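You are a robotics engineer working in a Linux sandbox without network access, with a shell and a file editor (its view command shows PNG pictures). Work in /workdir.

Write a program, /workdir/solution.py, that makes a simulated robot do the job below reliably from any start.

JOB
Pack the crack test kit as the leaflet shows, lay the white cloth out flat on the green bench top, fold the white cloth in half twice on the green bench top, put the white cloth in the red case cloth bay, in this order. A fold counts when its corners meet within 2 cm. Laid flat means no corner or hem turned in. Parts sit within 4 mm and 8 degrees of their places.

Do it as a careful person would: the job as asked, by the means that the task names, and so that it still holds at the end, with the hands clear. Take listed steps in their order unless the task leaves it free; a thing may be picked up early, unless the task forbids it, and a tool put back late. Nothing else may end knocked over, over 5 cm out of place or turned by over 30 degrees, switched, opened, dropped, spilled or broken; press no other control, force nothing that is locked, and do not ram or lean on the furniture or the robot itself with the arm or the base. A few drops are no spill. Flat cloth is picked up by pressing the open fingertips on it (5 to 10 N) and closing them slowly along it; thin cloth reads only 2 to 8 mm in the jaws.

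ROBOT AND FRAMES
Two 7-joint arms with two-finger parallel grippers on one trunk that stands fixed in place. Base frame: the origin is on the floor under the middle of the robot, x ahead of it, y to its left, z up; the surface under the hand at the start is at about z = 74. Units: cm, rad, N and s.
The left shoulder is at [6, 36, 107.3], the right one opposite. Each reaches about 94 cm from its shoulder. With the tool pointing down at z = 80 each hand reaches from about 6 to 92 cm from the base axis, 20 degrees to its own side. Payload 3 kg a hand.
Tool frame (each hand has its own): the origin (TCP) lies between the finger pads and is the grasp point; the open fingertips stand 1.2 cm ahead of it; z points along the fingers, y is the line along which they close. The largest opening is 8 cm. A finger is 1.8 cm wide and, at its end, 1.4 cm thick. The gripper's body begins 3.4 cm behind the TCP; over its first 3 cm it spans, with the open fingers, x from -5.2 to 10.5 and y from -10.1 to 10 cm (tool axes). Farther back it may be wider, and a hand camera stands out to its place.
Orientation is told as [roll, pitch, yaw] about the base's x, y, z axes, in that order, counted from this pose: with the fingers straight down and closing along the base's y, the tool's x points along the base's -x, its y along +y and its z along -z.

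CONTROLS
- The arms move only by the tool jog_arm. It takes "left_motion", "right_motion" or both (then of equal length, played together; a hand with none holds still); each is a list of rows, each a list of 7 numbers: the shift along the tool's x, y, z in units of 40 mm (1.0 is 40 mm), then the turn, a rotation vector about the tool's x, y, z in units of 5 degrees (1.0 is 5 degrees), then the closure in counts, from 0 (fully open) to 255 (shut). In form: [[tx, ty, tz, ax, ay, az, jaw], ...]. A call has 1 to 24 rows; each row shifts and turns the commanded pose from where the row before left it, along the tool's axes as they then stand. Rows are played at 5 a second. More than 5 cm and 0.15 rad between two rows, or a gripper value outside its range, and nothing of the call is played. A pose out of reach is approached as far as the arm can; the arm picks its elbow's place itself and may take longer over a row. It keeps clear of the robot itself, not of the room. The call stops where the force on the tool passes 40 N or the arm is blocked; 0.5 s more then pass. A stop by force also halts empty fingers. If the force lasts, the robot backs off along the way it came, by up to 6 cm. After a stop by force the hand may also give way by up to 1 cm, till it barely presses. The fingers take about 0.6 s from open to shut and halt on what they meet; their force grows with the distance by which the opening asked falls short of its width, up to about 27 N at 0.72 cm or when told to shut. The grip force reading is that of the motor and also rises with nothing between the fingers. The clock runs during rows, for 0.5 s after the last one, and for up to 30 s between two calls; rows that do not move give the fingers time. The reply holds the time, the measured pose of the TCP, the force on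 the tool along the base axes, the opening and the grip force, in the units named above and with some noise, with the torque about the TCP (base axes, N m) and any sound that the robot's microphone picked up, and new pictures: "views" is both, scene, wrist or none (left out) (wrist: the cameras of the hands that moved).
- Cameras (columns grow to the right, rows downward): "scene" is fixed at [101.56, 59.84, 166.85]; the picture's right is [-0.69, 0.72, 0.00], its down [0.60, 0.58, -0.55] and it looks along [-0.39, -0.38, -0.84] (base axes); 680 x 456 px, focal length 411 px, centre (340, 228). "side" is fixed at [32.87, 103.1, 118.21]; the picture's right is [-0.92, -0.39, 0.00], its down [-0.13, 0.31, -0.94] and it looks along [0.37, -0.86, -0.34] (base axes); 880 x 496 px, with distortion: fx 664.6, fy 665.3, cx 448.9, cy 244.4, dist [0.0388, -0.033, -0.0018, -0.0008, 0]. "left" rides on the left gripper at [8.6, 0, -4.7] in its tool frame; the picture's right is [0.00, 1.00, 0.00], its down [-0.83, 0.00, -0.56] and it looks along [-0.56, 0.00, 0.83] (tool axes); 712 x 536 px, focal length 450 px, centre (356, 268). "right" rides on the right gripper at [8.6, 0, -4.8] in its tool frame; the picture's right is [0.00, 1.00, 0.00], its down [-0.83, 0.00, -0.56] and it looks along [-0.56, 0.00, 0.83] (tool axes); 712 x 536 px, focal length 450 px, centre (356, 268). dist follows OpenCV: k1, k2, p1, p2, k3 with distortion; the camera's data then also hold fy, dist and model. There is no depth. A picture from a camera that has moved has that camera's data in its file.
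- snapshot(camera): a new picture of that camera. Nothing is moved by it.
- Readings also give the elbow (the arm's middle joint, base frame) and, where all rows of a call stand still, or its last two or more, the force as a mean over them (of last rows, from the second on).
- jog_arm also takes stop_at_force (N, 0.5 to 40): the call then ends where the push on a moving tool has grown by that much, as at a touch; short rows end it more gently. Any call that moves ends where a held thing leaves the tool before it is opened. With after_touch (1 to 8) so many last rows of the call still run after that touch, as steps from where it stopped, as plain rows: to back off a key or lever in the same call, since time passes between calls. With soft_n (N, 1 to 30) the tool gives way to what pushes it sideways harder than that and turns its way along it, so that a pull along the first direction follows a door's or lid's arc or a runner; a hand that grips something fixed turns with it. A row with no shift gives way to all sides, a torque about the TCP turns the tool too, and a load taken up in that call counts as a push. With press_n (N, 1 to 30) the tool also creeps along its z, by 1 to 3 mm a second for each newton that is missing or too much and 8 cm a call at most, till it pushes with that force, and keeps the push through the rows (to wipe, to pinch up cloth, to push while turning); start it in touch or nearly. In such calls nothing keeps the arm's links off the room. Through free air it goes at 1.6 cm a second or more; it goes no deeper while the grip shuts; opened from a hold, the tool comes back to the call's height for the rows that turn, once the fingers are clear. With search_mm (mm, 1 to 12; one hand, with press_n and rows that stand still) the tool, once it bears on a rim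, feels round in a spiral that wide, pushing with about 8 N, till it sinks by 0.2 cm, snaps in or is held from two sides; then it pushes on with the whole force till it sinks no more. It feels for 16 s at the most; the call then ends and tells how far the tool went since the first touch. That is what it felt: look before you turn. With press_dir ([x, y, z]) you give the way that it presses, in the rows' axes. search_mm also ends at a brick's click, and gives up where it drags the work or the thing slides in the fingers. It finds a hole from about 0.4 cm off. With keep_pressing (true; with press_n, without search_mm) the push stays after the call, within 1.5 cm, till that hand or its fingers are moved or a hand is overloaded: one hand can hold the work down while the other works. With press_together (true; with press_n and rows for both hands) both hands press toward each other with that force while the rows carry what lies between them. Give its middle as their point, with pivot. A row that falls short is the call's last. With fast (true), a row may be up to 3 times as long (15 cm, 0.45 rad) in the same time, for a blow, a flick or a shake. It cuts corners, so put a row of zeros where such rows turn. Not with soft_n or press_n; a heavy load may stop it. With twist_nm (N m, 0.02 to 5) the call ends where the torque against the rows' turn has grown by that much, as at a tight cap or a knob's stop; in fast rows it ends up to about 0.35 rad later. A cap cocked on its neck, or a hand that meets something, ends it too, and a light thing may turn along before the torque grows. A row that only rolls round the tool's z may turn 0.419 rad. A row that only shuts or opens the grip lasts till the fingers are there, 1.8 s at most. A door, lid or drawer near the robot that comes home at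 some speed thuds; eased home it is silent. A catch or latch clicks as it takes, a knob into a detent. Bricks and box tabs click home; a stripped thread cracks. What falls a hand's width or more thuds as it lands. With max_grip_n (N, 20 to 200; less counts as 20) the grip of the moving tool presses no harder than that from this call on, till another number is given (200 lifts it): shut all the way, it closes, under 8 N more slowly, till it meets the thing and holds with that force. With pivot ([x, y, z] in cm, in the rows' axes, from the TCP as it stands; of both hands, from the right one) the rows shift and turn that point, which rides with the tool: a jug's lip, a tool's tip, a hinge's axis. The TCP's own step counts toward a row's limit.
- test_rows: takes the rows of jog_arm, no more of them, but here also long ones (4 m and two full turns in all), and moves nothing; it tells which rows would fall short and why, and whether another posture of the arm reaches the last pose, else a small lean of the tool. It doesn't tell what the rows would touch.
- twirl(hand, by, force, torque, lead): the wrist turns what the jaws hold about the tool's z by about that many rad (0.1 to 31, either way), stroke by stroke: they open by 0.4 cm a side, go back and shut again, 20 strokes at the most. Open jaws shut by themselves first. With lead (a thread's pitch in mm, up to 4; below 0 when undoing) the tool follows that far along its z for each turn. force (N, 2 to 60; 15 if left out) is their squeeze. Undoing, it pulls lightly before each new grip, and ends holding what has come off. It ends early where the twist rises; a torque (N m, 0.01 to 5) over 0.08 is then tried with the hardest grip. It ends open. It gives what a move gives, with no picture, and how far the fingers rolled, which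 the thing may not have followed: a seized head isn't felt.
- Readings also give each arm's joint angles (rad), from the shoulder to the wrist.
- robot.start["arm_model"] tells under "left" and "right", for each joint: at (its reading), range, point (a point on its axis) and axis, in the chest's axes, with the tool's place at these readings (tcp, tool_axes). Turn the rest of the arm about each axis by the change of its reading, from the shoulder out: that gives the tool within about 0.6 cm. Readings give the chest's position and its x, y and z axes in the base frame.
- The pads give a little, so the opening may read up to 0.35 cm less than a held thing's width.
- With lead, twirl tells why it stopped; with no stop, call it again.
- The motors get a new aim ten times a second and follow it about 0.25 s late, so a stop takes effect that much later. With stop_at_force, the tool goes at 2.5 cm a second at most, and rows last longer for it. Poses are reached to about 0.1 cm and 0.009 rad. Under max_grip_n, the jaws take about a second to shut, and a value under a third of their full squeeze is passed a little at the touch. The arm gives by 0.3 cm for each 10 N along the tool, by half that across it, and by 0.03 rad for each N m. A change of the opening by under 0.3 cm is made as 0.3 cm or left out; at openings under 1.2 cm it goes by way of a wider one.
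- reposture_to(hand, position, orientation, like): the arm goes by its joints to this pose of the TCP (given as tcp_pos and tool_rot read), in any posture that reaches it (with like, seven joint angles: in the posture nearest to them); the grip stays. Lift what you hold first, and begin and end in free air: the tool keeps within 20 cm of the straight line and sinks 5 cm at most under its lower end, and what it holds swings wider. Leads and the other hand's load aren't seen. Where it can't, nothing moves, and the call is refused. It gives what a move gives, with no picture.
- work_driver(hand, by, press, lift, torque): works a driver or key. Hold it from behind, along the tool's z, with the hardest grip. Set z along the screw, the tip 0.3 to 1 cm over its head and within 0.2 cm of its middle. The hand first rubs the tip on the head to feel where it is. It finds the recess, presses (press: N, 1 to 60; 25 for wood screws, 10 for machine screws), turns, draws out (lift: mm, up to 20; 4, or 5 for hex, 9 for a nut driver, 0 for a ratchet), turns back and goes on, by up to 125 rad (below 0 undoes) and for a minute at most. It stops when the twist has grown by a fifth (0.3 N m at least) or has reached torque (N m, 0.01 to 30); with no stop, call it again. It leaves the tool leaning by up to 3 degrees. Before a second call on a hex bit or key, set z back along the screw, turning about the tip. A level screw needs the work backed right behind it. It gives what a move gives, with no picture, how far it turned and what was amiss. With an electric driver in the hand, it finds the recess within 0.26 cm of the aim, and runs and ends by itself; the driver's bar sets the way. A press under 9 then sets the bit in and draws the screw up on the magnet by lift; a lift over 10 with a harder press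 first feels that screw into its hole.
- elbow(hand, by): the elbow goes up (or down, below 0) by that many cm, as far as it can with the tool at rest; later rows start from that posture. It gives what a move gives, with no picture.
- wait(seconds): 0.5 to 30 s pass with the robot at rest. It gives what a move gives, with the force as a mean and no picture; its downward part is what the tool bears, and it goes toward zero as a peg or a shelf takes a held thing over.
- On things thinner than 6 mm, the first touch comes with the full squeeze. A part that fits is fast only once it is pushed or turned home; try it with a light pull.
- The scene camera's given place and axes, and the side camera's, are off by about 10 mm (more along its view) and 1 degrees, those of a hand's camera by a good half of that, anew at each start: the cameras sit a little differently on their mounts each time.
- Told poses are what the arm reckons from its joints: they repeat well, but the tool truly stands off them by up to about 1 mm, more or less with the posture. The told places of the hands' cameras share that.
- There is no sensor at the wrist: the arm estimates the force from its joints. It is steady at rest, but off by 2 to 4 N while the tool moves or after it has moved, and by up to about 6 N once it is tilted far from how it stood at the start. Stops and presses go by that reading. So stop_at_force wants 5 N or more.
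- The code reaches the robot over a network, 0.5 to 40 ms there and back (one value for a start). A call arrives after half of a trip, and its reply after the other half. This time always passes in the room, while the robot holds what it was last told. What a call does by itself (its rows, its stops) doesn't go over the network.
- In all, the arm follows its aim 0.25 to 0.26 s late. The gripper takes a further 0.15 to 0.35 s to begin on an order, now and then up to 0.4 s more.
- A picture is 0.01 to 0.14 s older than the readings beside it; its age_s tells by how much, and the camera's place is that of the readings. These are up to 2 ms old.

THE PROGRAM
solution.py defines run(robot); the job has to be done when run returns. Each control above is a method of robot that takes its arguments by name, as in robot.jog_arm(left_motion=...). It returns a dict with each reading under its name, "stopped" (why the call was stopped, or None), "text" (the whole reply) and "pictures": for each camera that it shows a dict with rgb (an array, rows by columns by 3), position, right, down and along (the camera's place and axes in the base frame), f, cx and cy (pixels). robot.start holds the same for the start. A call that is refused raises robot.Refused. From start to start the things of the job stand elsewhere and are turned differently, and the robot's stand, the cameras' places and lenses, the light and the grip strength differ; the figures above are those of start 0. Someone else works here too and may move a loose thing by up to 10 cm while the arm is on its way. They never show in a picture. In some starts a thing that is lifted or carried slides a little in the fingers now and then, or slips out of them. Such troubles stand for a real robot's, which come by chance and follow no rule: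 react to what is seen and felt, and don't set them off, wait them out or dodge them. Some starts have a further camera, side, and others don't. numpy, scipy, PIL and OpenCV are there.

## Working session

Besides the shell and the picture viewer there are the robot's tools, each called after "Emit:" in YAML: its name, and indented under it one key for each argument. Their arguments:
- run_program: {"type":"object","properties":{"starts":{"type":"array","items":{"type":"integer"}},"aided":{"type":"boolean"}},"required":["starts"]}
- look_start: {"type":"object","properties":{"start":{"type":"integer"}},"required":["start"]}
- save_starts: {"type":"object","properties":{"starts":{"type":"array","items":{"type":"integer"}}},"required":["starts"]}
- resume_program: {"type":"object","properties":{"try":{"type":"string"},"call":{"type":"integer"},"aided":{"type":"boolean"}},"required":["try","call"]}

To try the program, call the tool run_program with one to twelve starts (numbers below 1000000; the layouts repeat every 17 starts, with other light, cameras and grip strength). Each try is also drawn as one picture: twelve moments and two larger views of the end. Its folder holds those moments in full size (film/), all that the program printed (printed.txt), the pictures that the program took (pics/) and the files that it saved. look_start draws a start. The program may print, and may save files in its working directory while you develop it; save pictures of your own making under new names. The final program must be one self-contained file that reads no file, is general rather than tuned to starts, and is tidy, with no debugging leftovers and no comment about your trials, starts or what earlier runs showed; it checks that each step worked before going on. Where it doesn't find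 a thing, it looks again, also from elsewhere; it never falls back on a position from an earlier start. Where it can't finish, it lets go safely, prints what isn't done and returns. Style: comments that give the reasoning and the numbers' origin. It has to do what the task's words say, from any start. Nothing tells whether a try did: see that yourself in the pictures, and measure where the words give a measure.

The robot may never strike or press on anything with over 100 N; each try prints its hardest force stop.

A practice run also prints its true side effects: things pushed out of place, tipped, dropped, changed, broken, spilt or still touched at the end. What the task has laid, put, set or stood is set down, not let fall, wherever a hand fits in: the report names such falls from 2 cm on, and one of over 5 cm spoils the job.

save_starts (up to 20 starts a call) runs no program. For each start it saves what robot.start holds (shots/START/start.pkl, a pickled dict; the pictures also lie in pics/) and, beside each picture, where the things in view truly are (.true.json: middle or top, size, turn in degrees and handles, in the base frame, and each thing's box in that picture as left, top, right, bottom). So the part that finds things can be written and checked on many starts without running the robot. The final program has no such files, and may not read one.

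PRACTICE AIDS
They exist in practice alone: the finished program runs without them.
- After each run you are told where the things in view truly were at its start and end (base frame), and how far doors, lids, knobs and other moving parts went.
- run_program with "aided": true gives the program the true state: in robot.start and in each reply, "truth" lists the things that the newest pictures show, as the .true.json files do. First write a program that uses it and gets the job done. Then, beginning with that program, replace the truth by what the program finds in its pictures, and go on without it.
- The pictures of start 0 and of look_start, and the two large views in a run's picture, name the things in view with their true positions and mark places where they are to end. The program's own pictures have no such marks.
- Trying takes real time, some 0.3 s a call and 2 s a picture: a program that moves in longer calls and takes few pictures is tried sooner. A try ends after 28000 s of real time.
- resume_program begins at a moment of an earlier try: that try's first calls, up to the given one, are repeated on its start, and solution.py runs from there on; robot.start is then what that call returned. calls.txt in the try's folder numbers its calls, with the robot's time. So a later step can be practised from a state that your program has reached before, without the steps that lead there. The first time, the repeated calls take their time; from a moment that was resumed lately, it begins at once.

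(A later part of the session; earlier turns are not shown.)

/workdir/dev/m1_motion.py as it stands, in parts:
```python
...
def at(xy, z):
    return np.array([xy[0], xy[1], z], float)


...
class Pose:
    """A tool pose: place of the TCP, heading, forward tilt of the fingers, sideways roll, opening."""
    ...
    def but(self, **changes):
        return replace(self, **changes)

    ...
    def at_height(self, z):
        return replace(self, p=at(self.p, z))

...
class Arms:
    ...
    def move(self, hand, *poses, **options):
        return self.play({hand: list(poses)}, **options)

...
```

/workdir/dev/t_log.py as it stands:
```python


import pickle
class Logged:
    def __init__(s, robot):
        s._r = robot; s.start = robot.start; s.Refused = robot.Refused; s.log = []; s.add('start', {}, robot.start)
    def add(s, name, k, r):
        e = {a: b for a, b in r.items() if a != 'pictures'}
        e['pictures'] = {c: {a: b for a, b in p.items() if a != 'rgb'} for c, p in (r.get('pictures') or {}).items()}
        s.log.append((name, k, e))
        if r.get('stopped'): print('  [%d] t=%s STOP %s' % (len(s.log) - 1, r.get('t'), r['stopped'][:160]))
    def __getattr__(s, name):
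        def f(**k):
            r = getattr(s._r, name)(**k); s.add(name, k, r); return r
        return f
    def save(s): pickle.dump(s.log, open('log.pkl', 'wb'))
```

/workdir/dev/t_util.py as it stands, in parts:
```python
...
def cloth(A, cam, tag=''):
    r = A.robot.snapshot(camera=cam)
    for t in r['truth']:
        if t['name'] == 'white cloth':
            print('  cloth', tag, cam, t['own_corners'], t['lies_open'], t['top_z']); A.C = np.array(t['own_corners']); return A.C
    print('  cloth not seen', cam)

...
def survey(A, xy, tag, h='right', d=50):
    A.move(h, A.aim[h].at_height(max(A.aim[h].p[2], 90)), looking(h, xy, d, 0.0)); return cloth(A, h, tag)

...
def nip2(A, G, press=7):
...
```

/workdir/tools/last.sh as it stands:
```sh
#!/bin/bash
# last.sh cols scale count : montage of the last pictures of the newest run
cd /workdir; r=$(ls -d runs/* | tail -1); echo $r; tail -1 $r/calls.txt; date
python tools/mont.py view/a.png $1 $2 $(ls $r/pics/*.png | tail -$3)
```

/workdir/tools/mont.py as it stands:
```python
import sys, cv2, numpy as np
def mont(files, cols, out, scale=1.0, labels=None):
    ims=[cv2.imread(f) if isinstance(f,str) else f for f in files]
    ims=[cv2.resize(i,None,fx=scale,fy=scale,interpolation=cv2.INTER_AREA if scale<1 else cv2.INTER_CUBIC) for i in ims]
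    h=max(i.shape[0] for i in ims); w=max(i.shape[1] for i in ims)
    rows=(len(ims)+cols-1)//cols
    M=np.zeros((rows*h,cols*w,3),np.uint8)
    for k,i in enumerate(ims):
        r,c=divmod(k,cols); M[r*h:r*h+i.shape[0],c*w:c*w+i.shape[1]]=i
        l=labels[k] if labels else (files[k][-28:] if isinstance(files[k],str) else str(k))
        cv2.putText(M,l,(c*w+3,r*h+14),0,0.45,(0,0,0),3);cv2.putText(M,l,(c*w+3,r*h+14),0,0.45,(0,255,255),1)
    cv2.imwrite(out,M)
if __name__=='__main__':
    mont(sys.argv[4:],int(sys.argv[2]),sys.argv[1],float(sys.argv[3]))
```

```bash
cd /workdir && cat dev/t_pack2.py dev/e_lay.py dev/logs.py dev/geom.py dev/offcal.py; ls runs; ls runs/035*/ runs/035*/pics | head -60
```

```text
@dataclass(frozen=True)
class Kind:
    name: str
    height: float
    radius: float
    grip: float
    width: float
    place: tuple
    rim: float
    length: float = 0.0

KINDS = [Kind('blue cleaner can', 15, 2.6, 13.3, 4.9, (11.87, 10.4), 78), Kind('red dye can', 15, 2.6, 13.3, 4.9, (11.87, .9), 78),
         Kind('white developer can', 15, 2.6, 13.3, 4.9, (11.87, -8.6), 78), Kind('inspection torch', 11.2, 1.6, 9.7, 2.4, (4.07, -11.42), 76.4),
         Kind('stand magnifier', 4.6, 1.85, 3.7, 2.9, (-2.13, -11.42), 76.4), Kind('brass block brush', 4, 1.3, 3.6, 2.6, (-10.92, -11.42), 76.4, 8)]

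def column(k, p, yaw):
    return Column(np.array(p[:2]), p[2] + k.height, (4, 1.3), 0, yaw) if k.length else Column(np.array(p[:2]), p[2] + k.height, radius=k.radius)

def case_columns(c):
    return ([Column(c + [s * 16.35, 0], 78.8, (.15, 15.5)) for s in (-1, 1)] + [Column(c + [0, s * 15.35], 78.8, (16.5, .15)) for s in (-1, 1)]
            + [Column(c + [11.8, 0], 78, (4.6, 15.3)), Column(c + [-4.6, -11.4], 76.4, (11.7, 3.9))])

def leaflet_columns(m):
    return [Column(m + [k * 1.35, 0], 74 + (k + 1) * 5.3, (9.65 - k * 1.35, 21)) for k in range(5)]

def load_points(k, g, foot, yaw):
    if k.length: P = lattice([-4, 0, 4], [-1.3, 1.3], [0]) @ turn_z(yaw).T
    else: P = np.array([at(k.radius * heading(a), 0) for a in np.arange(8) * math.pi / 4])
    return (foot + P - g.p) @ g.axes

def plan(h, k, foot, yaw0, c, others, spot=None):
    az = math.atan2(*(foot - SHOULDER[h])[1::-1]); best = []
    home = at(c + k.place, 74.4) if spot is None else at(spot, 74)
    for tilt in sorted(np.arange(-3, 7) * .15, key=abs):
        if best and abs(tilt) * 2 > best[0][0]: break
        def side(p, yaws, gap, lift):
            Q = [Pose(p + UP * k.grip, y, tilt, gap=gap) for y in yaws]; P = Postures(h, Q); cl = P.clearance(others)
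            ok = (P.spare > 0) & (Postures(h, [q.moved(UP * lift) for q in Q]).spare > 0) & (P.clearance(case_columns(c)) > .15) & (cl > .3)
            return [(3 * max(0, 2 - d) ** 2 + .3 * abs(q.yaw - az), q) for q, d, o in zip(Q, cl, ok) if o]
        grid = np.arange(-4.1, 4.1, .2)
        a = side(foot, [yaw0 + n * math.pi for n in range(-2, 3)] if k.length else grid, k.width + 1.6, 12)
        b = side(home, [0, -math.pi] if k.length and spot is None else grid, k.width + .8, 12)
        best += [(ca + cb + .3 * abs(qa.yaw - qb.yaw) + 2 * abs(tilt) + (tilt < 0) * .3, qa, qb) for ca, qa in a for cb, qb in b]
        best.sort(key=lambda o: o[0]); best = best[:1]
    return best[0] if best else None

class Truth:
    def __init__(s, robot):
        s.r = robot; s.T = {t['name']: t for t in robot.start['truth']}
    def look(s, cam):
        r = s.r.snapshot(camera=cam); s.seen = {t['name']: t for t in r['truth']}; s.T.update(s.seen)
    def part(s, k):
        t = s.T[k.name]; return np.array(t['centre']) - UP * k.height / 2, wrap(math.radians(t['yaw'] + 90), math.pi)

def pack(robot, A, W):
    h = 'left'
    A.play({'left': [A.aim[h].at_height(112), looking(h, (50, 26), 48, 0)], 'right': [A.aim['right'].at_height(110), Pose(np.array([36., -52, 108]))]}); W.look(h)
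    c = np.array(W.T['red case']['centre'][:2]); c = np.round((c - [.5, 0]) / 5) * 5 + [.5, 0]
    for off, d, yaw in [((4, -2), 38, 1.2), ((4, -2), 38, -.2), ((4, -4), 38, -1.6), ((10, -6), 40, -3.0), ((15, -32), 48, -3.3), ((-8, -32), 48, -3.1), ((0, -32), 48, -1.5)]:
        A.move(h, looking(h, c + off, d, yaw), turn=.145); W.look(h)
    leaf = leaflet_columns(np.array(W.T['test kit leaflet']['centre'][:2]))
    for k in KINDS:
        for attempt in range(4):
            W.look(h); W.look('scene')
            foot, yaw0 = W.part(k)
            others = leaf + [column(o, *W.part(o)) for o in KINDS if o != k]
            if abs(foot[2] - 74) > .6: print('!! not upright', W.T[k.name]); return c, leaf
            pl = plan(h, k, foot, yaw0, c, others)
            if not pl: print('!! no plan', k.name); return c, leaf
            cost, g, q = pl; print(k.name, 't', A.reply['t'], 'cost %.2f' % cost, g.p.round(1), 'yaw %.2f %.2f tilt %.2f' % (g.yaw, q.yaw, g.tilt))
            cols = others + case_columns(c); hov = g.moved(UP * 6).but(gap=8)
            A.move(h, *route(h, A.aim[h], hov, cols + [column(k, foot, yaw0)], margin=3)); W.look(h)
            if np.linalg.norm(W.part(k)[0] - foot) > .3: print('!! moved', foot, W.part(k)[0]); continue
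            if A.move(h, g.moved(UP * 4), g, step=1.5, stop_at_force=8): A.move(h, hov); continue
            W.look(h)
            if np.linalg.norm(W.part(k)[0] - foot) > .3: print('!! moved late', foot, W.part(k)[0]); A.move(h, hov); continue
            A.set_gap(h, 0); m = A.measured(h); local = m.axes.T @ (foot - m.p); local[1] = (m.axes.T @ (-UP * k.grip))[1]
            load = load_points(k, g, foot, yaw0); g = g.but(gap=0); q = q.but(gap=0); qh = q.at_height(k.rim + .4 + k.grip)
            if A.move(h, g.moved(UP * 2), step=1): W.look(h); A.set_gap(h, 8); A.move(h, hov); continue
            W.look(h); print('   lifted', W.part(k)[0].round(2), A.width(h))
            way = route(h, A.aim[h], qh.moved(UP * 1.2), cols, load); print('   carry foot z %.1f' % (way[0].p[2] - k.grip))
            if A.move(h, *way, step=3) or A.width(h) < 1:
                W.look(h); A.set_gap(h, 8); A.move(h, A.aim[h].at_height(105)); W.look(h); print('!! lost', W.T[k.name]); continue
            A.move(h, qh, step=1)
            for i in range(4):
                m = A.measured(h); e = c + k.place - (m.p + m.axes @ local)[:2]
                if np.linalg.norm(e) < 0.06: break
                A.move(h, A.aim[h].moved(at(e * .7, 0)))
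            W.look(h); m = A.measured(h); print('   hover', i, (W.part(k)[0] - (m.p + m.axes @ local)).round(2), A.width(h))
            A.move(h, A.aim[h].at_height(74.1 + k.grip), step=0.25, stop_at_force=6); left = A.measured(h).p[2] - 74.4 - k.grip; print('   left %.2f' % left)
            if left > .5:
                W.look(h); A.move(h, A.aim[h], A.aim[h], press_n=10, search_mm=4, press_dir=[float(v) for v in A.aim[h].axes.T @ -UP]); print('   search', A.measured(h).p[2] - 74.4 - k.grip, A.reply['text'][-200:])
            A.set_gap(h, k.width + .8); A.move(h, A.aim[h].moved(UP * 6), step=2); W.look(h); print('   put', (W.part(k)[0] - at(c + k.place, 74.4)).round(2))
            A.move(h, *route(h, A.aim[h], looking(h, c + [3, -26], 42, -1.3), cols + [column(k, *W.part(k))], margin=3))
            break
    return c, leaf

def run(robot):
    robot = Logged(robot)
    try: go(Arms(robot))
    finally: robot.save()

def go(A):
    c = np.array([55.5, 30]); xn = c[0] - 20.5
    A.move('left', A.aim['left'].at_height(105), Pose(np.array([42., 22, 105]), -.8))
    a, b, C, D = survey(A, c + [4, -55], 'start')[:, :2]
    t = math.atan2(*(D - b)[::-1]) - math.atan2(28.1, 39.8); R = turn_z(t)[:2, :2]
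    g = Pose(at(D + R @ [-15, -2.5], 77), yaw_for(R @ [1, 0], H), gap=7)
    A.move('right', g.at_height(95), g); A.move('right', g.at_height(75.7), step=.7); g = A.aim['right']
    to = np.array([-6., 12, 0])
    A.move('right', g, g, g, g.moved(to), step=1, press_n=6); pr(A, 'drag')
    a, b, C, D = survey(A, c + [0, -45], 'dragged')[:, :2]
    l = Pose(at(D + R @ [-2, -2], 77), yaw_for(R @ [1, 1], -.8), gap=3)
    e = R @ [-.958, -.288]; r = Pose(at(C + 2.4 * e + 1.1 * np.array([e[1], -e[0]]), 77), yaw_for(e, H), gap=3)
    A.move('right', r.at_height(92)); nip(A, 'right', r)
    A.move('left', l.at_height(100)); nip(A, 'left', l)
    l, r = A.aim['left'], A.aim['right']
    both(A, [l.at_height(79)], [r.at_height(79)], step=2); cloth(A, 'left', 'up'); cloth(A, 'right', 'up')
    yl = c[1] - 28; ym = yl - 16.5
    L = lambda x, z, w: l.but(p=np.array([x, ym + w / 2, z]), yaw=-.785); Rr = lambda x, z, w: r.but(p=np.array([x, ym - w / 2, z]), yaw=H)
    both(A, [L(58, 100, 24), L(48, 114, 29)], [Rr(58, 100, 24), Rr(48, 114, 29)], step=3); cloth(A, 'side', 'lifted')
    both(A, [L(xn - 4, 114, 29)], [Rr(xn - 4, 114, 29)], step=3)
    both(A, [L(xn - 4, 114, 37)], [Rr(xn - 4, 114, 37)], step=.4, stop_at_force=6); cloth(A, 'side', 'stretched')
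    w = A.aim['left'].p[1] - A.aim['right'].p[1] - .8; print('w', w)
    way = [(xn - 4, 114), (xn - 4, 105), (xn + 11, 103), (xn + 37.5, 77)]
    both(A, [L(x, z, w) for x, z in way], [Rr(x, z, w) for x, z in way], step=2); cloth(A, 'side', 'laid')
    both(A, [A.aim['left'].but(gap=3)] * 3, [A.aim['right'].but(gap=3)] * 3)
    both(A, [A.aim['left'].at_height(100), Pose(np.array([42., 22, 105]), -.8)], [A.aim['right'].at_height(100), A.aim['right'].at_height(101)])
    survey(A, (xn + 20, ym), 'flat')
import pickle,glob,cv2,numpy as np,os
def load(run):
    L=pickle.load(open(f'/workdir/runs/{run}/log.pkl','rb'))
    F=sorted(glob.glob(f'/workdir/runs/{run}/pics/*.png'),key=lambda f:int(os.path.basename(f).split('_')[0]))
    F0=[f for f in F if os.path.basename(f).startswith('000_')]; F=[f for f in F if f not in F0]
    for i,(n,k,e) in enumerate(L):
        for c,p in e['pictures'].items():
            if i==0: p['file']=([f for f in F0 if f.endswith(f'_{c}.png')]+[None])[0]
            else:
                j=next(j for j,f in enumerate(F) if f.endswith(f'_{c}.png')); p['file']=F.pop(j)
    return L
def pic(p): return dict(p,rgb=cv2.imread(p['file'])[...,::-1].copy())
import sys; sys.path.insert(0,'/workdir/dev')
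from offcal import *
from scipy.ndimage import map_coordinates
from mont import mont
def proj(pic,c,P):
    o,C=cam(pic,c); Q=(P-o)@C
    return pic['f']*Q[:,:2]/Q[:,2:]+[pic['cx']-.5,pic['cy']-.5]
def snap(pic,uv,n,reach):
    im=pic.setdefault('f32',cv2.GaussianBlur(pic['rgb'].astype('f4'),(0,0),0.7))
    s=np.arange(-reach-1,reach+1.01,0.25)
    X=(uv[:,None]+n[:,None]*s[None,:,None]).astype('f4')
    p=cv2.remap(im,X[...,0],X[...,1],cv2.INTER_CUBIC)
    g=np.linalg.norm(p[:,4:]-p[:,:-4],axis=2); s=s[2:-2]
    k=g[:,1:-1].argmax(1)+1; i=np.arange(len(k))
    a,b,c=g[i,k-1],g[i,k],g[i,k+1]
    d=s[k]+0.25*0.5*(a-c)/np.minimum(a-2*b+c,-1e-6)
    ok=(b>6)&(b>=a)&(b>=c)&(uv[:,0]>6)&(uv[:,0]<705)&(uv[:,1]>6)&(uv[:,1]<529)&~((uv[:,1]>395)&((uv[:,0]<185)|(uv[:,0]>515)))
    return uv+n*d[:,None],ok
def circ(x,y,z,r,n=60):
    a=np.arange(n)*2*np.pi/n
    return np.c_[x+r*np.cos(a),y+r*np.sin(a),z+0*a],np.c_[-np.sin(a),np.cos(a),0*a]
def rect(x,y,z,a,b,m=0.2):
    P=[];T=[]
    for s in(-1,1):
        for t in np.linspace(-1,1,14): 
            P.append((x+s*a,y+t*(b-m),z));T.append((0,1,0)); P.append((x+t*(a-m),y+s*b,z));T.append((1,0,0))
    return np.array(P),np.array(T,float)
def model(g):
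    px,py,dy,r,z,tx,ta,tb,z2,x1,y1,r1,x2,r2,x3,a3,b3=g
    L=[circ(px,py+k*dy,z,r) for k in(-1,0,1)]+[rect(tx,py+k*dy,z,ta,tb) for k in(-1,0,1)]+[circ(x1,y1,z2,r1),circ(x2,y1,z2,r2),rect(x3,y1,z2,a3,b3)]
    return np.vstack([l[0] for l in L]),np.vstack([l[1] for l in L])
if __name__=='__main__':
    V=[S[i][3] for i in range(8)]
    x=np.r_[np.load('dev/cal2_left.npy'),67.35,30.9,9.5,2.7,78,63.5,.6,2.25,76.4,59.55,18.6,1.68,53.4,1.92,44.6,4.1,1.4]
    for reach in(3,2,1.5,1.5):
        P,T=model(x[6:]); O=[]
        for v in V:
            uv=proj(v,x[:6],P); t=proj(v,x[:6],P+.01*T)-uv; n=np.c_[-t[:,1],t[:,0]]/np.linalg.norm(t,axis=1)[:,None]
            q,ok=snap(v,uv,n,reach); O.append((q,n,ok))
        def res(x):
            P,_=model(x[6:]); return np.concatenate([((proj(v,x[:6],P)-q)*n).sum(1)[ok] for v,(q,n,ok) in zip(V,O)])
        x=least_squares(res,x,loss='cauchy',f_scale=0.5).x
        r=res(x); print(len(r),np.median(abs(r)),x[:3],np.degrees(x[3:6]))
    print(dict(zip('px,py,dy,r,z,tx,ta,tb,z2,x1,y1,r1,x2,r2,x3,a3,b3'.split(','),np.round(x[6:],3).tolist())))
    P,_=model(x[6:])
    for v,(q,n,ok) in zip(V,O):
        r=((proj(v,x[:6],P)-q)*n).sum(1)[ok]; s=np.linalg.lstsq(n[ok],np.clip(r,-1.5,1.5),rcond=None)[0]; print(ok.sum(),s)
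import pickle,sys,numpy as np,cv2
sys.path.insert(0,'/workdir/dev'); sys.path.insert(0,'/workdir/tools')
from base import *
from scipy.optimize import least_squares
S=pickle.load(open('/workdir/runs/003_start2/shots.pkl','rb'))
def cam(pic,c):
    C=np.array([pic['right'],pic['down'],pic['along']]).T
    return pic['position']+C@c[:3], C@Rot.from_rotvec(c[3:]).as_matrix()
def ortho(pic,c,z,x0,x1,y0,y1,k):
    o,C=cam(pic,c)
    X,Y=np.meshgrid(np.arange(x0,x1,1/k),np.arange(y0,y1,1/k),indexing='ij')
    P=(np.stack([X,Y,0*X+z],-1)-o)@C
    return cv2.remap(pic['rgb'],(pic['f']*P[...,0]/P[...,2]+pic['cx']-.5).astype('f4'),(pic['f']*P[...,1]/P[...,2]+pic['cy']-.5).astype('f4'),cv2.INTER_CUBIC)
if __name__=='__main__':
  for h in('left','right'):
    V=[s[3] for s in S if s[0]==h]
    sift=cv2.SIFT_create(contrastThreshold=0.015)
    m=np.full((536,712),255,np.uint8); m[395:,:190]=0; m[395:,515:]=0
    F=[sift.detectAndCompute(cv2.cvtColor(v['rgb'],cv2.COLOR_RGB2GRAY),m) for v in V]
    M=[]
    for i in range(len(V)):
        for j in range(i):
            for a,b in cv2.BFMatcher().knnMatch(F[i][1],F[j][1],k=2):
                if a.distance<0.75*b.distance: M.append((i,j,*F[i][0][a.queryIdx].pt,*F[j][0][a.trainIdx].pt))
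    M=np.array(M); I=M[:,0].astype(int);J=M[:,1].astype(int)
    def res(c):
        cs=[cam(v,c) for v in V]; O=np.array([x[0] for x in cs]);C=np.array([x[1] for x in cs])
        def ray(I,uv): 
            d=np.einsum('nij,nj->ni',C[I],np.c_[(uv+0.25-[356,268])/450.5,np.ones(len(I))]); return d/np.linalg.norm(d,axis=1)[:,None]
        a,b=ray(I,M[:,2:4]),ray(J,M[:,4:6]); n=np.cross(a,b); n/=np.linalg.norm(n,axis=1)[:,None]
        return (n*(O[I]-O[J])).sum(1)
    c=np.zeros(6)
    for fs in(0.5,0.15,0.05): c=least_squares(res,c,loss='cauchy',f_scale=fs,x_scale=[1,1,1,.02,.02,.02]).x
    r=res(c); print(h,len(r),(abs(r)<0.1).sum(),np.median(abs(r)),c[:3],np.degrees(c[3:]))
    np.save(f'/workdir/dev/cal2_{h}.npy',c)
002_start2
003_start2
004_start2
005_start2
006_start2
007_start2
008_start2
009_start2
010_start2
011_start0
011_start1
011_start3
011_start5
011_start6
011_start7
012_start17
012_start18
012_start20
012_start21
012_start22
012_start24
012_start25
012_start26
012_start27
012_start28
012_start30
012_start31
013_start2
014_start2
015_start2
016_start2
017_start2
018_start2
019_start2
020_start2
021_start2
022_start1
022_start18
022_start2
022_start20
022_start22
022_start24
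022_start27
022_start3
022_start31
022_start5
022_start6
022_start7
023_start2
024_start2
025_start2
026_start2
027_start2
028_start2
029_start2
030_start2
031_start2
032_start2
033_start2
034_start2
035_start2
runs/035_start2/:
calls.txt
film
film.png
log.pkl
pics
printed.txt
solution.py

runs/035_start2/pics:
193_right.json
193_right.png
194_right.json
194_right.png
197_left.json
197_left.png
204_left.json
204_left.png
206_side.json
206_side.png
207_left.json
207_left.png
210_side.json
210_side.png
214_side.json
214_side.png
216_left.json
216_left.png
219_left.json
219_left.png
222_left.json
222_left.png
223_side.json
223_side.png
```

View /workdir/start0/pics/000_scene.png

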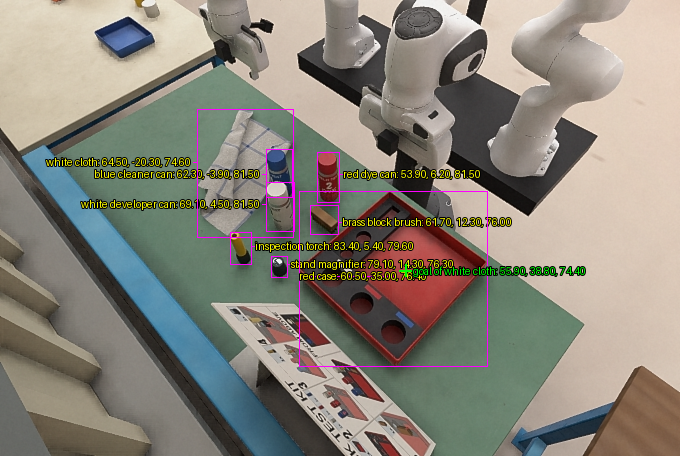

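```bash
cd /workdir && cat runs/035_start2/printed.txt | cut -c1-260; cd runs/035_start2/pics; python3 ../../../tools/mont.py /workdir/view/a.png 3 0.6 193_right.png 197_left.png 204_left.png 206_side.png 210_side.png 214_side.png 216_left.png 219_left.png 222_left.png
```

```text
  cloth  right [[45.3, -21.2, 74.2], [49.1, -20.1, 74.1], [45.5, -18.7, 74.1], [45.0, -20.4, 74.1]] 0.28 76.2
  pressed [(75.49, 14.23)]
  grip [(0.7, 14.1)]
nip 304.3 [59.87, -12.78, 76.94] [-0.002, -0.002, 1.573] [-0.3, 0.0, 0.9] 0.65 13.0 
  cloth up left [[48.9, -21.7, 74.1], [52.5, -20.5, 74.1], [48.8, -19.4, 74.1], [48.5, -21.1, 74.1]] 0.21 78.8
  cloth hang side [[55.5, -20.7, 79.9], [59.0, -20.2, 82.4], [58.3, -19.1, 79.2], [56.6, -19.9, 79.3]] 0.1 93.8
  cloth hang side [[44.2, 59.4, 83.9], [43.7, 54.9, 86.3], [44.7, 55.3, 83.0], [45.0, 57.9, 83.2]] 0.1 97.9
  cloth in side [[41.0, 37.1, 74.5], [42.5, 33.3, 74.5], [43.5, 37.6, 74.5], [42.0, 37.5, 74.5]] 0.19 81.9
  cloth foot left [[40.7, 37.0, 74.5], [42.6, 33.1, 74.5], [43.4, 37.6, 74.5], [41.8, 37.4, 74.5]] 0.17 79.0
  cloth open left [[40.9, 39.1, 74.5], [42.6, 33.2, 74.5], [43.6, 38.5, 74.6], [42.0, 39.5, 74.5]] 0.19 79.1
  cloth bay left [[41.0, 39.1, 74.5], [42.6, 33.2, 74.5], [43.6, 38.6, 74.6], [42.0, 39.5, 74.5]] 0.19 78.9
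```

View /workdir/view/a.png

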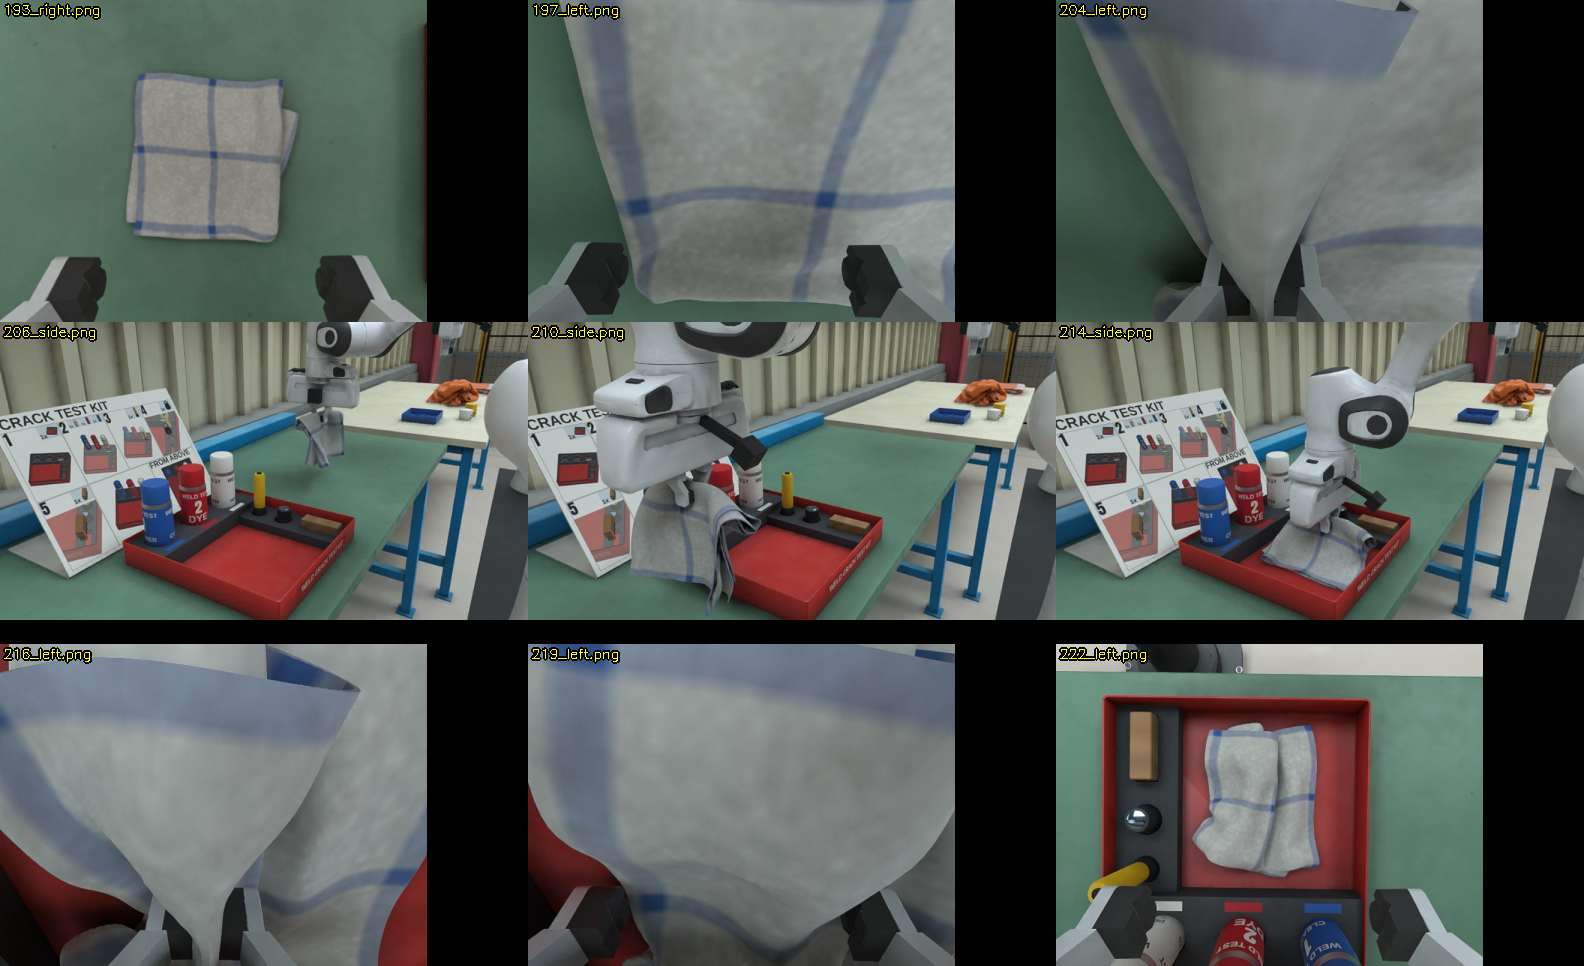

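```bash
cd /workdir && cat > dev/t1.py <<'EOF'

xn = 35; cy = 30

def trial(A, xy, yaw, to, yaw2, tag, gap=8, press=16):
    h = 'left'; g = Pose(at(xy, 77), yaw, gap=gap)
    A.move(h, g.at_height(95)); nip2(A, {h: g}, press); cloth(A, 'left', 'up')
    g = A.aim[h]; A.move(h, g.at_height(92), step=2); cloth(A, 'side', 'hang')
    q = g.but(p=at(to, 92), yaw=yaw2); A.move(h, q, step=3); cloth(A, 'side', 'hang')
    A.move(h, q.at_height(80), step=1.5); cloth(A, 'side', 'low')
    A.move(h, q.at_height(76.6), step=.8); cloth(A, 'left', 'foot')
    A.move(h, *[A.aim[h]] * 10, press_n=8); A.move(h, *[A.aim[h].but(gap=w) for w in (3, 5, 8, 8)], press_n=8); cloth(A, 'left', 'open')
    A.move(h, A.aim[h].at_height(95)); survey(A, to, tag, 'left', d=36)

def go(A):
    C = cloth(A, 'right')[:, :2]
    A.move('right', Pose(np.array([36., -52, 108])))
    trial(A, (50.6, -12.2), H, (50.6, 0), H, 'T1')
    trial(A, (50.6, 0), 0, (50.6, -5), 0, 'T2')
EOF
cat dev/m1_motion.py dev/m2_room.py dev/t_log.py dev/t_util.py dev/t1.py > solution.py
```

```text
(no output)
```

Emit:
resume_program:
  try: "032_start2"
  call: 156
  aided: true

```text
start 2: the program crashed; ended at 288 s after 0 calls; force stops 0; side effects: none; picture: runs/036_start2/film.png
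truly, at the start (base frame, cm): blue cleaner can middle [62.7, -0.9, 81.5], turned 39.0 degrees; red dye can middle [53.6, 5.8, 81.5], turned -50.0 degrees; white developer can middle [44.2, 0.7, 81.5], turned -156.0 degrees; inspection torch middle [71.4, 9.2, 79.6], turned 99.0 degrees; stand magnifier middle [55.2, -7.4, 76.3], turned -77.0 degrees; brass block brush middle [42.8, -10.8, 76.0], turned -20.0 degrees; white cloth middle [60.1, -25.0, 74.6], its own corners [[48.9, -22.8, 74.2], [40.4, -38.3, 74.1], [73.2, -30.1, 74.1], [80.2, -10.2, 74.1]], 54% lying open; green bench top top [65.5, 0.0, 74.0], turned -90.0 degrees; red case cloth bay top [50.9, 33.8, 74.4], turned -90.0 degrees; red case middle [55.5, 30.0, 76.4], turned -90.0 degrees; test kit leaflet middle [86.1, 32.7, 87.3], turned -89.0 degrees
truly, at the end (base frame, cm): blue cleaner can middle [67.4, 40.4, 81.9], turned 62.0 degrees; red dye can middle [67.4, 30.9, 81.9], turned -28.0 degrees; white developer can middle [67.4, 21.4, 81.9], turned -134.0 degrees; inspection torch middle [59.6, 18.5, 80.0], turned 122.0 degrees; stand magnifier middle [53.3, 18.7, 76.7], turned -54.0 degrees; brass block brush middle [44.7, 18.7, 76.4], turned -90.0 degrees; white cloth middle [50.6, -12.2, 74.5], its own corners [[42.5, -21.0, 74.7], [41.9, -20.9, 74.1], [41.6, -21.2, 74.7], [40.3, -19.0, 74.1]], 27% lying open; green bench top top [65.5, 0.0, 74.0], turned -90.0 degrees; red case cloth bay top [50.9, 33.9, 74.4], turned -90.0 degrees; red case middle [55.5, 30.0, 76.4], turned -90.0 degrees
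Traceback (most recent call last):
KeyError: 'run'
```

```bash
cd /workdir && cat >> dev/t1.py <<'EOF'

def run(robot):
    robot = Logged(robot)
    try: go(Arms(robot))
    finally: robot.save()
EOF
cat dev/m1_motion.py dev/m2_room.py dev/t_log.py dev/t_util.py dev/t1.py > solution.py
```

```text
(no output)
```

Emit:
resume_program:
  try: "032_start2"
  call: 156
  aided: true

```text
start 2: the program ran to its end; ended at 352 s after 44 calls; force stops 0; side effects: none; picture: runs/037_start2/film.png
truly, at the start (base frame, cm): blue cleaner can middle [62.7, -0.9, 81.5], turned 39.0 degrees; red dye can middle [53.6, 5.8, 81.5], turned -50.0 degrees; white developer can middle [44.2, 0.7, 81.5], turned -156.0 degrees; inspection torch middle [71.4, 9.2, 79.6], turned 99.0 degrees; stand magnifier middle [55.2, -7.4, 76.3], turned -77.0 degrees; brass block brush middle [42.8, -10.8, 76.0], turned -20.0 degrees; white cloth middle [60.1, -25.0, 74.6], its own corners [[48.9, -22.8, 74.2], [40.4, -38.3, 74.1], [73.2, -30.1, 74.1], [80.2, -10.2, 74.1]], 54% lying open; green bench top top [65.5, 0.0, 74.0], turned -90.0 degrees; red case cloth bay top [50.9, 33.8, 74.4], turned -90.0 degrees; red case middle [55.5, 30.0, 76.4], turned -90.0 degrees; test kit leaflet middle [86.1, 32.7, 87.3], turned -89.0 degrees
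truly, at the end (base frame, cm): blue cleaner can middle [67.4, 40.4, 81.9], turned 62.0 degrees; red dye can middle [67.4, 30.9, 81.9], turned -28.0 degrees; white developer can middle [67.4, 21.4, 81.9], turned -134.0 degrees; inspection torch middle [59.6, 18.5, 80.0], turned 122.0 degrees; stand magnifier middle [53.3, 18.7, 76.7], turned -54.0 degrees; brass block brush middle [44.7, 18.7, 76.4], turned -90.0 degrees; white cloth middle [53.1, -2.8, 75.5], its own corners [[47.3, -11.8, 74.1], [49.4, -9.6, 74.1], [52.2, -4.1, 74.5], [46.8, -2.7, 74.1]], 21% lying open; green bench top top [65.5, 0.0, 74.0], turned -90.0 degrees; red case cloth bay top [50.9, 33.9, 74.4], turned -90.0 degrees; red case middle [55.5, 30.0, 76.4], turned -90.0 degrees
  cloth  right [[42.5, -21.0, 74.7], [41.9, -20.9, 74.1], [41.6, -21.2, 74.7], [40.3, -19.0, 74.1]] 0.27 76.4
  pressed [(75.53, 14.58)]
  grip [(1.37, 19.3)]
nip 307.1 [50.56, -12.11, 77.08] [0.004, 0.004, 1.569] [0.1, -0.9, 1.1] 1.08 17.3 
  cloth up left [[45.9, -21.1, 74.6], [45.7, -21.6, 74.1], [45.5, -21.8, 74.5], [43.9, -19.8, 74.3]] 0.2 79.2
  cloth hang side [[45.1, -17.4, 84.7], [45.0, -19.0, 74.1], [47.0, -17.6, 82.1], [46.7, -15.5, 82.5]] 0.13 93.4
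  cloth hang side [[45.3, -5.4, 84.6], [45.0, -6.7, 74.1], [47.2, -5.7, 82.0], [46.9, -3.7, 82.4]] 0.13 93.3
  cloth low side [[44.4, -5.8, 74.1], [45.0, -6.7, 74.1], [47.6, -6.1, 74.3], [46.8, -2.6, 74.2]] 0.16 81.4
  cloth foot left [[45.3, -5.4, 74.3], [45.1, -7.0, 74.1], [48.2, -6.7, 74.3], [46.8, -2.8, 74.2]] 0.16 79.6
  cloth open left [[46.8, -5.3, 74.3], [46.4, -7.1, 74.1], [49.9, -6.6, 74.3], [47.7, -3.0, 74.3]] 0.18 78.8
  cloth T1 left [[46.8, -5.3, 74.3], [46.4, -7.1, 74.1], [49.9, -6.6, 74.2], [47.7, -3.0, 74.3]] 0.18 78.6
  pressed [(75.85, 14.77)]
  grip [(1.08, 19.8)]
nip 337.5 [50.54, -0.12, 77.04] [-0.005, 0.006, -0.004] [-0.4, -0.3, 0.7] 0.67 15.5 
  cloth up left [[46.9, -3.4, 74.3], [46.2, -4.7, 74.1], [50.5, -4.8, 74.2], [47.9, -0.5, 74.3]] 0.15 79.9
  cloth hang side [[47.3, -4.5, 86.9], [49.8, -5.8, 74.1], [51.8, 0.5, 84.8], [47.3, 0.4, 86.8]] 0.13 94.7
  cloth hang side [[47.5, -9.4, 87.0], [49.4, -10.1, 74.1], [51.9, -4.4, 84.8], [47.4, -4.5, 86.7]] 0.13 94.7
  cloth low side [[47.9, -9.9, 74.9], [49.7, -10.3, 74.1], [52.4, -4.4, 75.3], [47.3, -3.5, 76.2]] 0.16 82.8
  cloth foot left [[49.5, -9.3, 74.2], [49.7, -10.4, 74.2], [52.2, -4.6, 74.1], [47.2, -3.4, 74.6]] 0.17 80.0
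  cloth open left [[47.3, -11.9, 74.1], [49.4, -9.6, 74.1], [52.2, -4.1, 74.3], [46.8, -2.7, 74.2]] 0.21 78.8
  cloth T2 left [[47.3, -11.8, 74.1], [49.4, -9.6, 74.1], [52.2, -4.1, 74.5], [46.8, -2.7, 74.1]] 0.21 79.2
```

```bash
cd /workdir; bash tools/last.sh 4 0.52 15
```

```text
runs/037_start2
200 352.0 s snapshot
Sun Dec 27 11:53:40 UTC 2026
```

View /workdir/view/a.png

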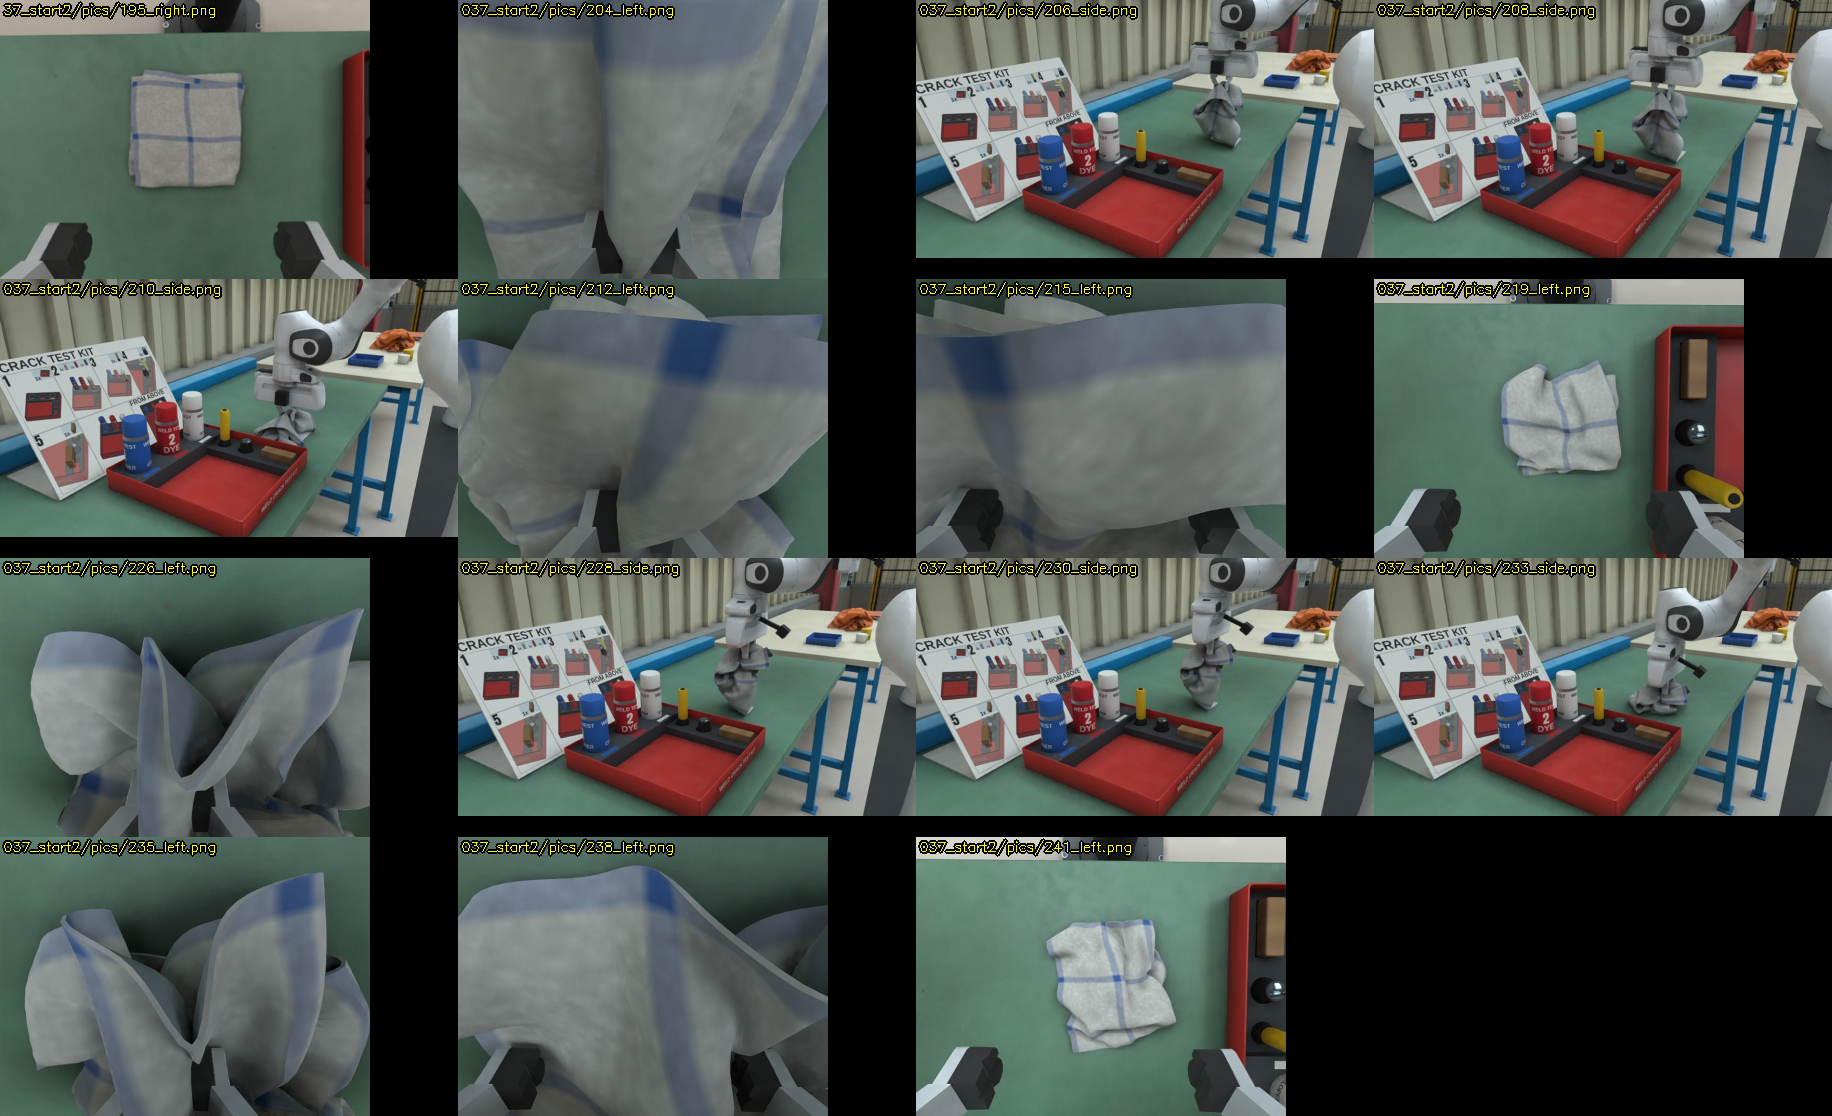

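```bash
cd /workdir
sed -n 140,158p runs/032_start2/calls.txt; cat > dev/t1.py <<'EOF'

xn = 35; cy = 30; cx = 55.5

def go(A):
    C = cloth(A, 'right')[:, :2]; h = 'left'
    A.move('right', Pose(np.array([36., -52, 108])))
    g = Pose(at((58.4, -12.6), 77), 0, gap=6)
    A.move(h, g.at_height(95)); A.move(h, g.at_height(80)); A.robot.snapshot(camera=h); nip2(A, {h: g}, 16); cloth(A, 'left', 'up')
    g = A.aim[h]; A.move(h, g.at_height(94), step=2); cloth(A, 'side', 'hang'); A.robot.snapshot(camera='left')
    P = lambda y, z: g.but(p=np.array([cx - 4.6, cy + y, z]), yaw=-H)
    A.move(h, g.at_height(104), P(-30, 104), P(20, 104), P(20, 98), step=3); cloth(A, 'side', 'hang')
    A.move(h, P(20, 86), P(14, 82.2), step=1.5); cloth(A, 'side', 'in')
    A.move(h, P(6, 81), P(-1, 78), P(-4.2, 76.8), step=1.5); cloth(A, 'side', 'in'); cloth(A, 'left', 'foot')
    A.move(h, *[A.aim[h]] * 10, press_n=8); A.move(h, *[A.aim[h].but(gap=w) for w in (3, 5, 7, 7)], press_n=8); cloth(A, 'left', 'open')
    A.move(h, A.aim[h].at_height(100)); survey(A, (cx - 5, cy + 3.8), 'bay', 'left', d=36); A.robot.snapshot(camera='side')

def run(robot):
    robot = Logged(robot)
    try: go(Arms(robot))
    finally: robot.save()
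EOF
cat dev/m1_motion.py dev/m2_room.py dev/t_log.py dev/t_util.py dev/t1.py > solution.py
```

```text
140 263.9 s jog_arm
141 263.9 s snapshot
142 263.9 s snapshot
143 266.6 s jog_arm
144 269.7 s jog_arm
145 269.7 s snapshot
146 275.2 s jog_arm
147 275.9 s jog_arm
148 276.0 s snapshot
149 278.5 s jog_arm
150 278.5 s snapshot
151 278.5 s snapshot
152 280.1 s jog_arm
153 280.8 s jog_arm
154 284.3 s jog_arm
155 287.7 s jog_arm
156 287.7 s snapshot
```

Emit:
resume_program:
  try: "032_start2"
  call: 156
  aided: true

```text
start 2: the program ran to its end; ended at 334 s after 29 calls; force stops 0; side effects: none; picture: runs/038_start2/film.png
truly, at the start (base frame, cm): blue cleaner can middle [62.7, -0.9, 81.5], turned 39.0 degrees; red dye can middle [53.6, 5.8, 81.5], turned -50.0 degrees; white developer can middle [44.2, 0.7, 81.5], turned -156.0 degrees; inspection torch middle [71.4, 9.2, 79.6], turned 99.0 degrees; stand magnifier middle [55.2, -7.4, 76.3], turned -77.0 degrees; brass block brush middle [42.8, -10.8, 76.0], turned -20.0 degrees; white cloth middle [60.1, -25.0, 74.6], its own corners [[48.9, -22.8, 74.2], [40.4, -38.3, 74.1], [73.2, -30.1, 74.1], [80.2, -10.2, 74.1]], 54% lying open; green bench top top [65.5, 0.0, 74.0], turned -90.0 degrees; red case cloth bay top [50.9, 33.8, 74.4], turned -90.0 degrees; red case middle [55.5, 30.0, 76.4], turned -90.0 degrees; test kit leaflet middle [86.1, 32.7, 87.3], turned -89.0 degrees
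truly, at the end (base frame, cm): blue cleaner can middle [67.4, 40.4, 81.9], turned 62.0 degrees; red dye can middle [67.4, 30.9, 81.9], turned -28.0 degrees; white developer can middle [67.4, 21.4, 81.9], turned -134.0 degrees; inspection torch middle [59.6, 18.5, 80.0], turned 122.0 degrees; stand magnifier middle [53.3, 18.7, 76.7], turned -54.0 degrees; brass block brush middle [44.7, 18.7, 76.4], turned -90.0 degrees; white cloth middle [52.9, 35.7, 76.2], its own corners [[50.6, 39.4, 78.0], [48.8, 42.5, 77.5], [52.9, 34.9, 74.9], [53.4, 45.1, 75.4]], 20% lying open; green bench top top [65.5, 0.0, 74.0], turned -90.0 degrees; red case cloth bay top [50.9, 33.9, 74.4], turned -90.0 degrees; red case middle [55.5, 30.0, 76.4], turned -90.0 degrees; test kit leaflet middle [86.1, 32.7, 87.3], turned -89.0 degrees
  cloth  right [[42.5, -21.0, 74.7], [41.9, -20.9, 74.1], [41.6, -21.2, 74.7], [40.3, -19.0, 74.1]] 0.27 76.4
  pressed [(75.52, 14.55)]
  grip [(0.32, 20.1)]
nip 306.3 [58.46, -12.52, 76.98] [-0.005, -0.003, 0.003] [0.1, -0.6, 0.8] 0.29 20.0 
  cloth up left [[44.8, -21.3, 74.5], [42.5, -21.1, 74.1], [42.2, -21.4, 74.7], [41.0, -19.2, 74.1]] 0.25 77.5
  cloth hang side [[56.2, -14.9, 79.3], [61.6, -15.9, 74.1], [55.9, -20.3, 74.5], [53.6, -19.7, 74.1]] 0.12 94.2
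  cloth hang side [[48.4, 52.5, 83.0], [46.9, 50.6, 77.3], [52.7, 34.9, 75.1], [51.7, 44.6, 74.5]] 0.16 97.9
  cloth in side [[49.5, 52.6, 74.4], [46.5, 46.6, 74.2], [52.7, 34.9, 75.1], [51.3, 42.8, 75.9]] 0.16 82.6
  cloth in side [[50.4, 39.7, 78.1], [48.6, 42.7, 77.4], [52.8, 34.9, 75.0], [53.2, 45.0, 75.2]] 0.19 80.3
  cloth foot left [[50.4, 39.7, 78.1], [48.6, 42.7, 77.5], [52.8, 34.9, 75.0], [53.2, 45.0, 75.2]] 0.19 80.3
  cloth open left [[50.5, 39.3, 78.2], [48.8, 42.4, 77.6], [52.9, 34.9, 75.0], [53.4, 45.1, 75.5]] 0.2 80.4
  cloth bay left [[50.6, 39.4, 78.0], [48.8, 42.5, 77.5], [52.9, 34.9, 74.9], [53.4, 45.1, 75.4]] 0.2 80.2
```

```bash
cd /workdir; bash tools/last.sh 4 0.52 12
```

```text
runs/038_start2
185 334.1 s snapshot
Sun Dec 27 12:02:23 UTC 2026
```

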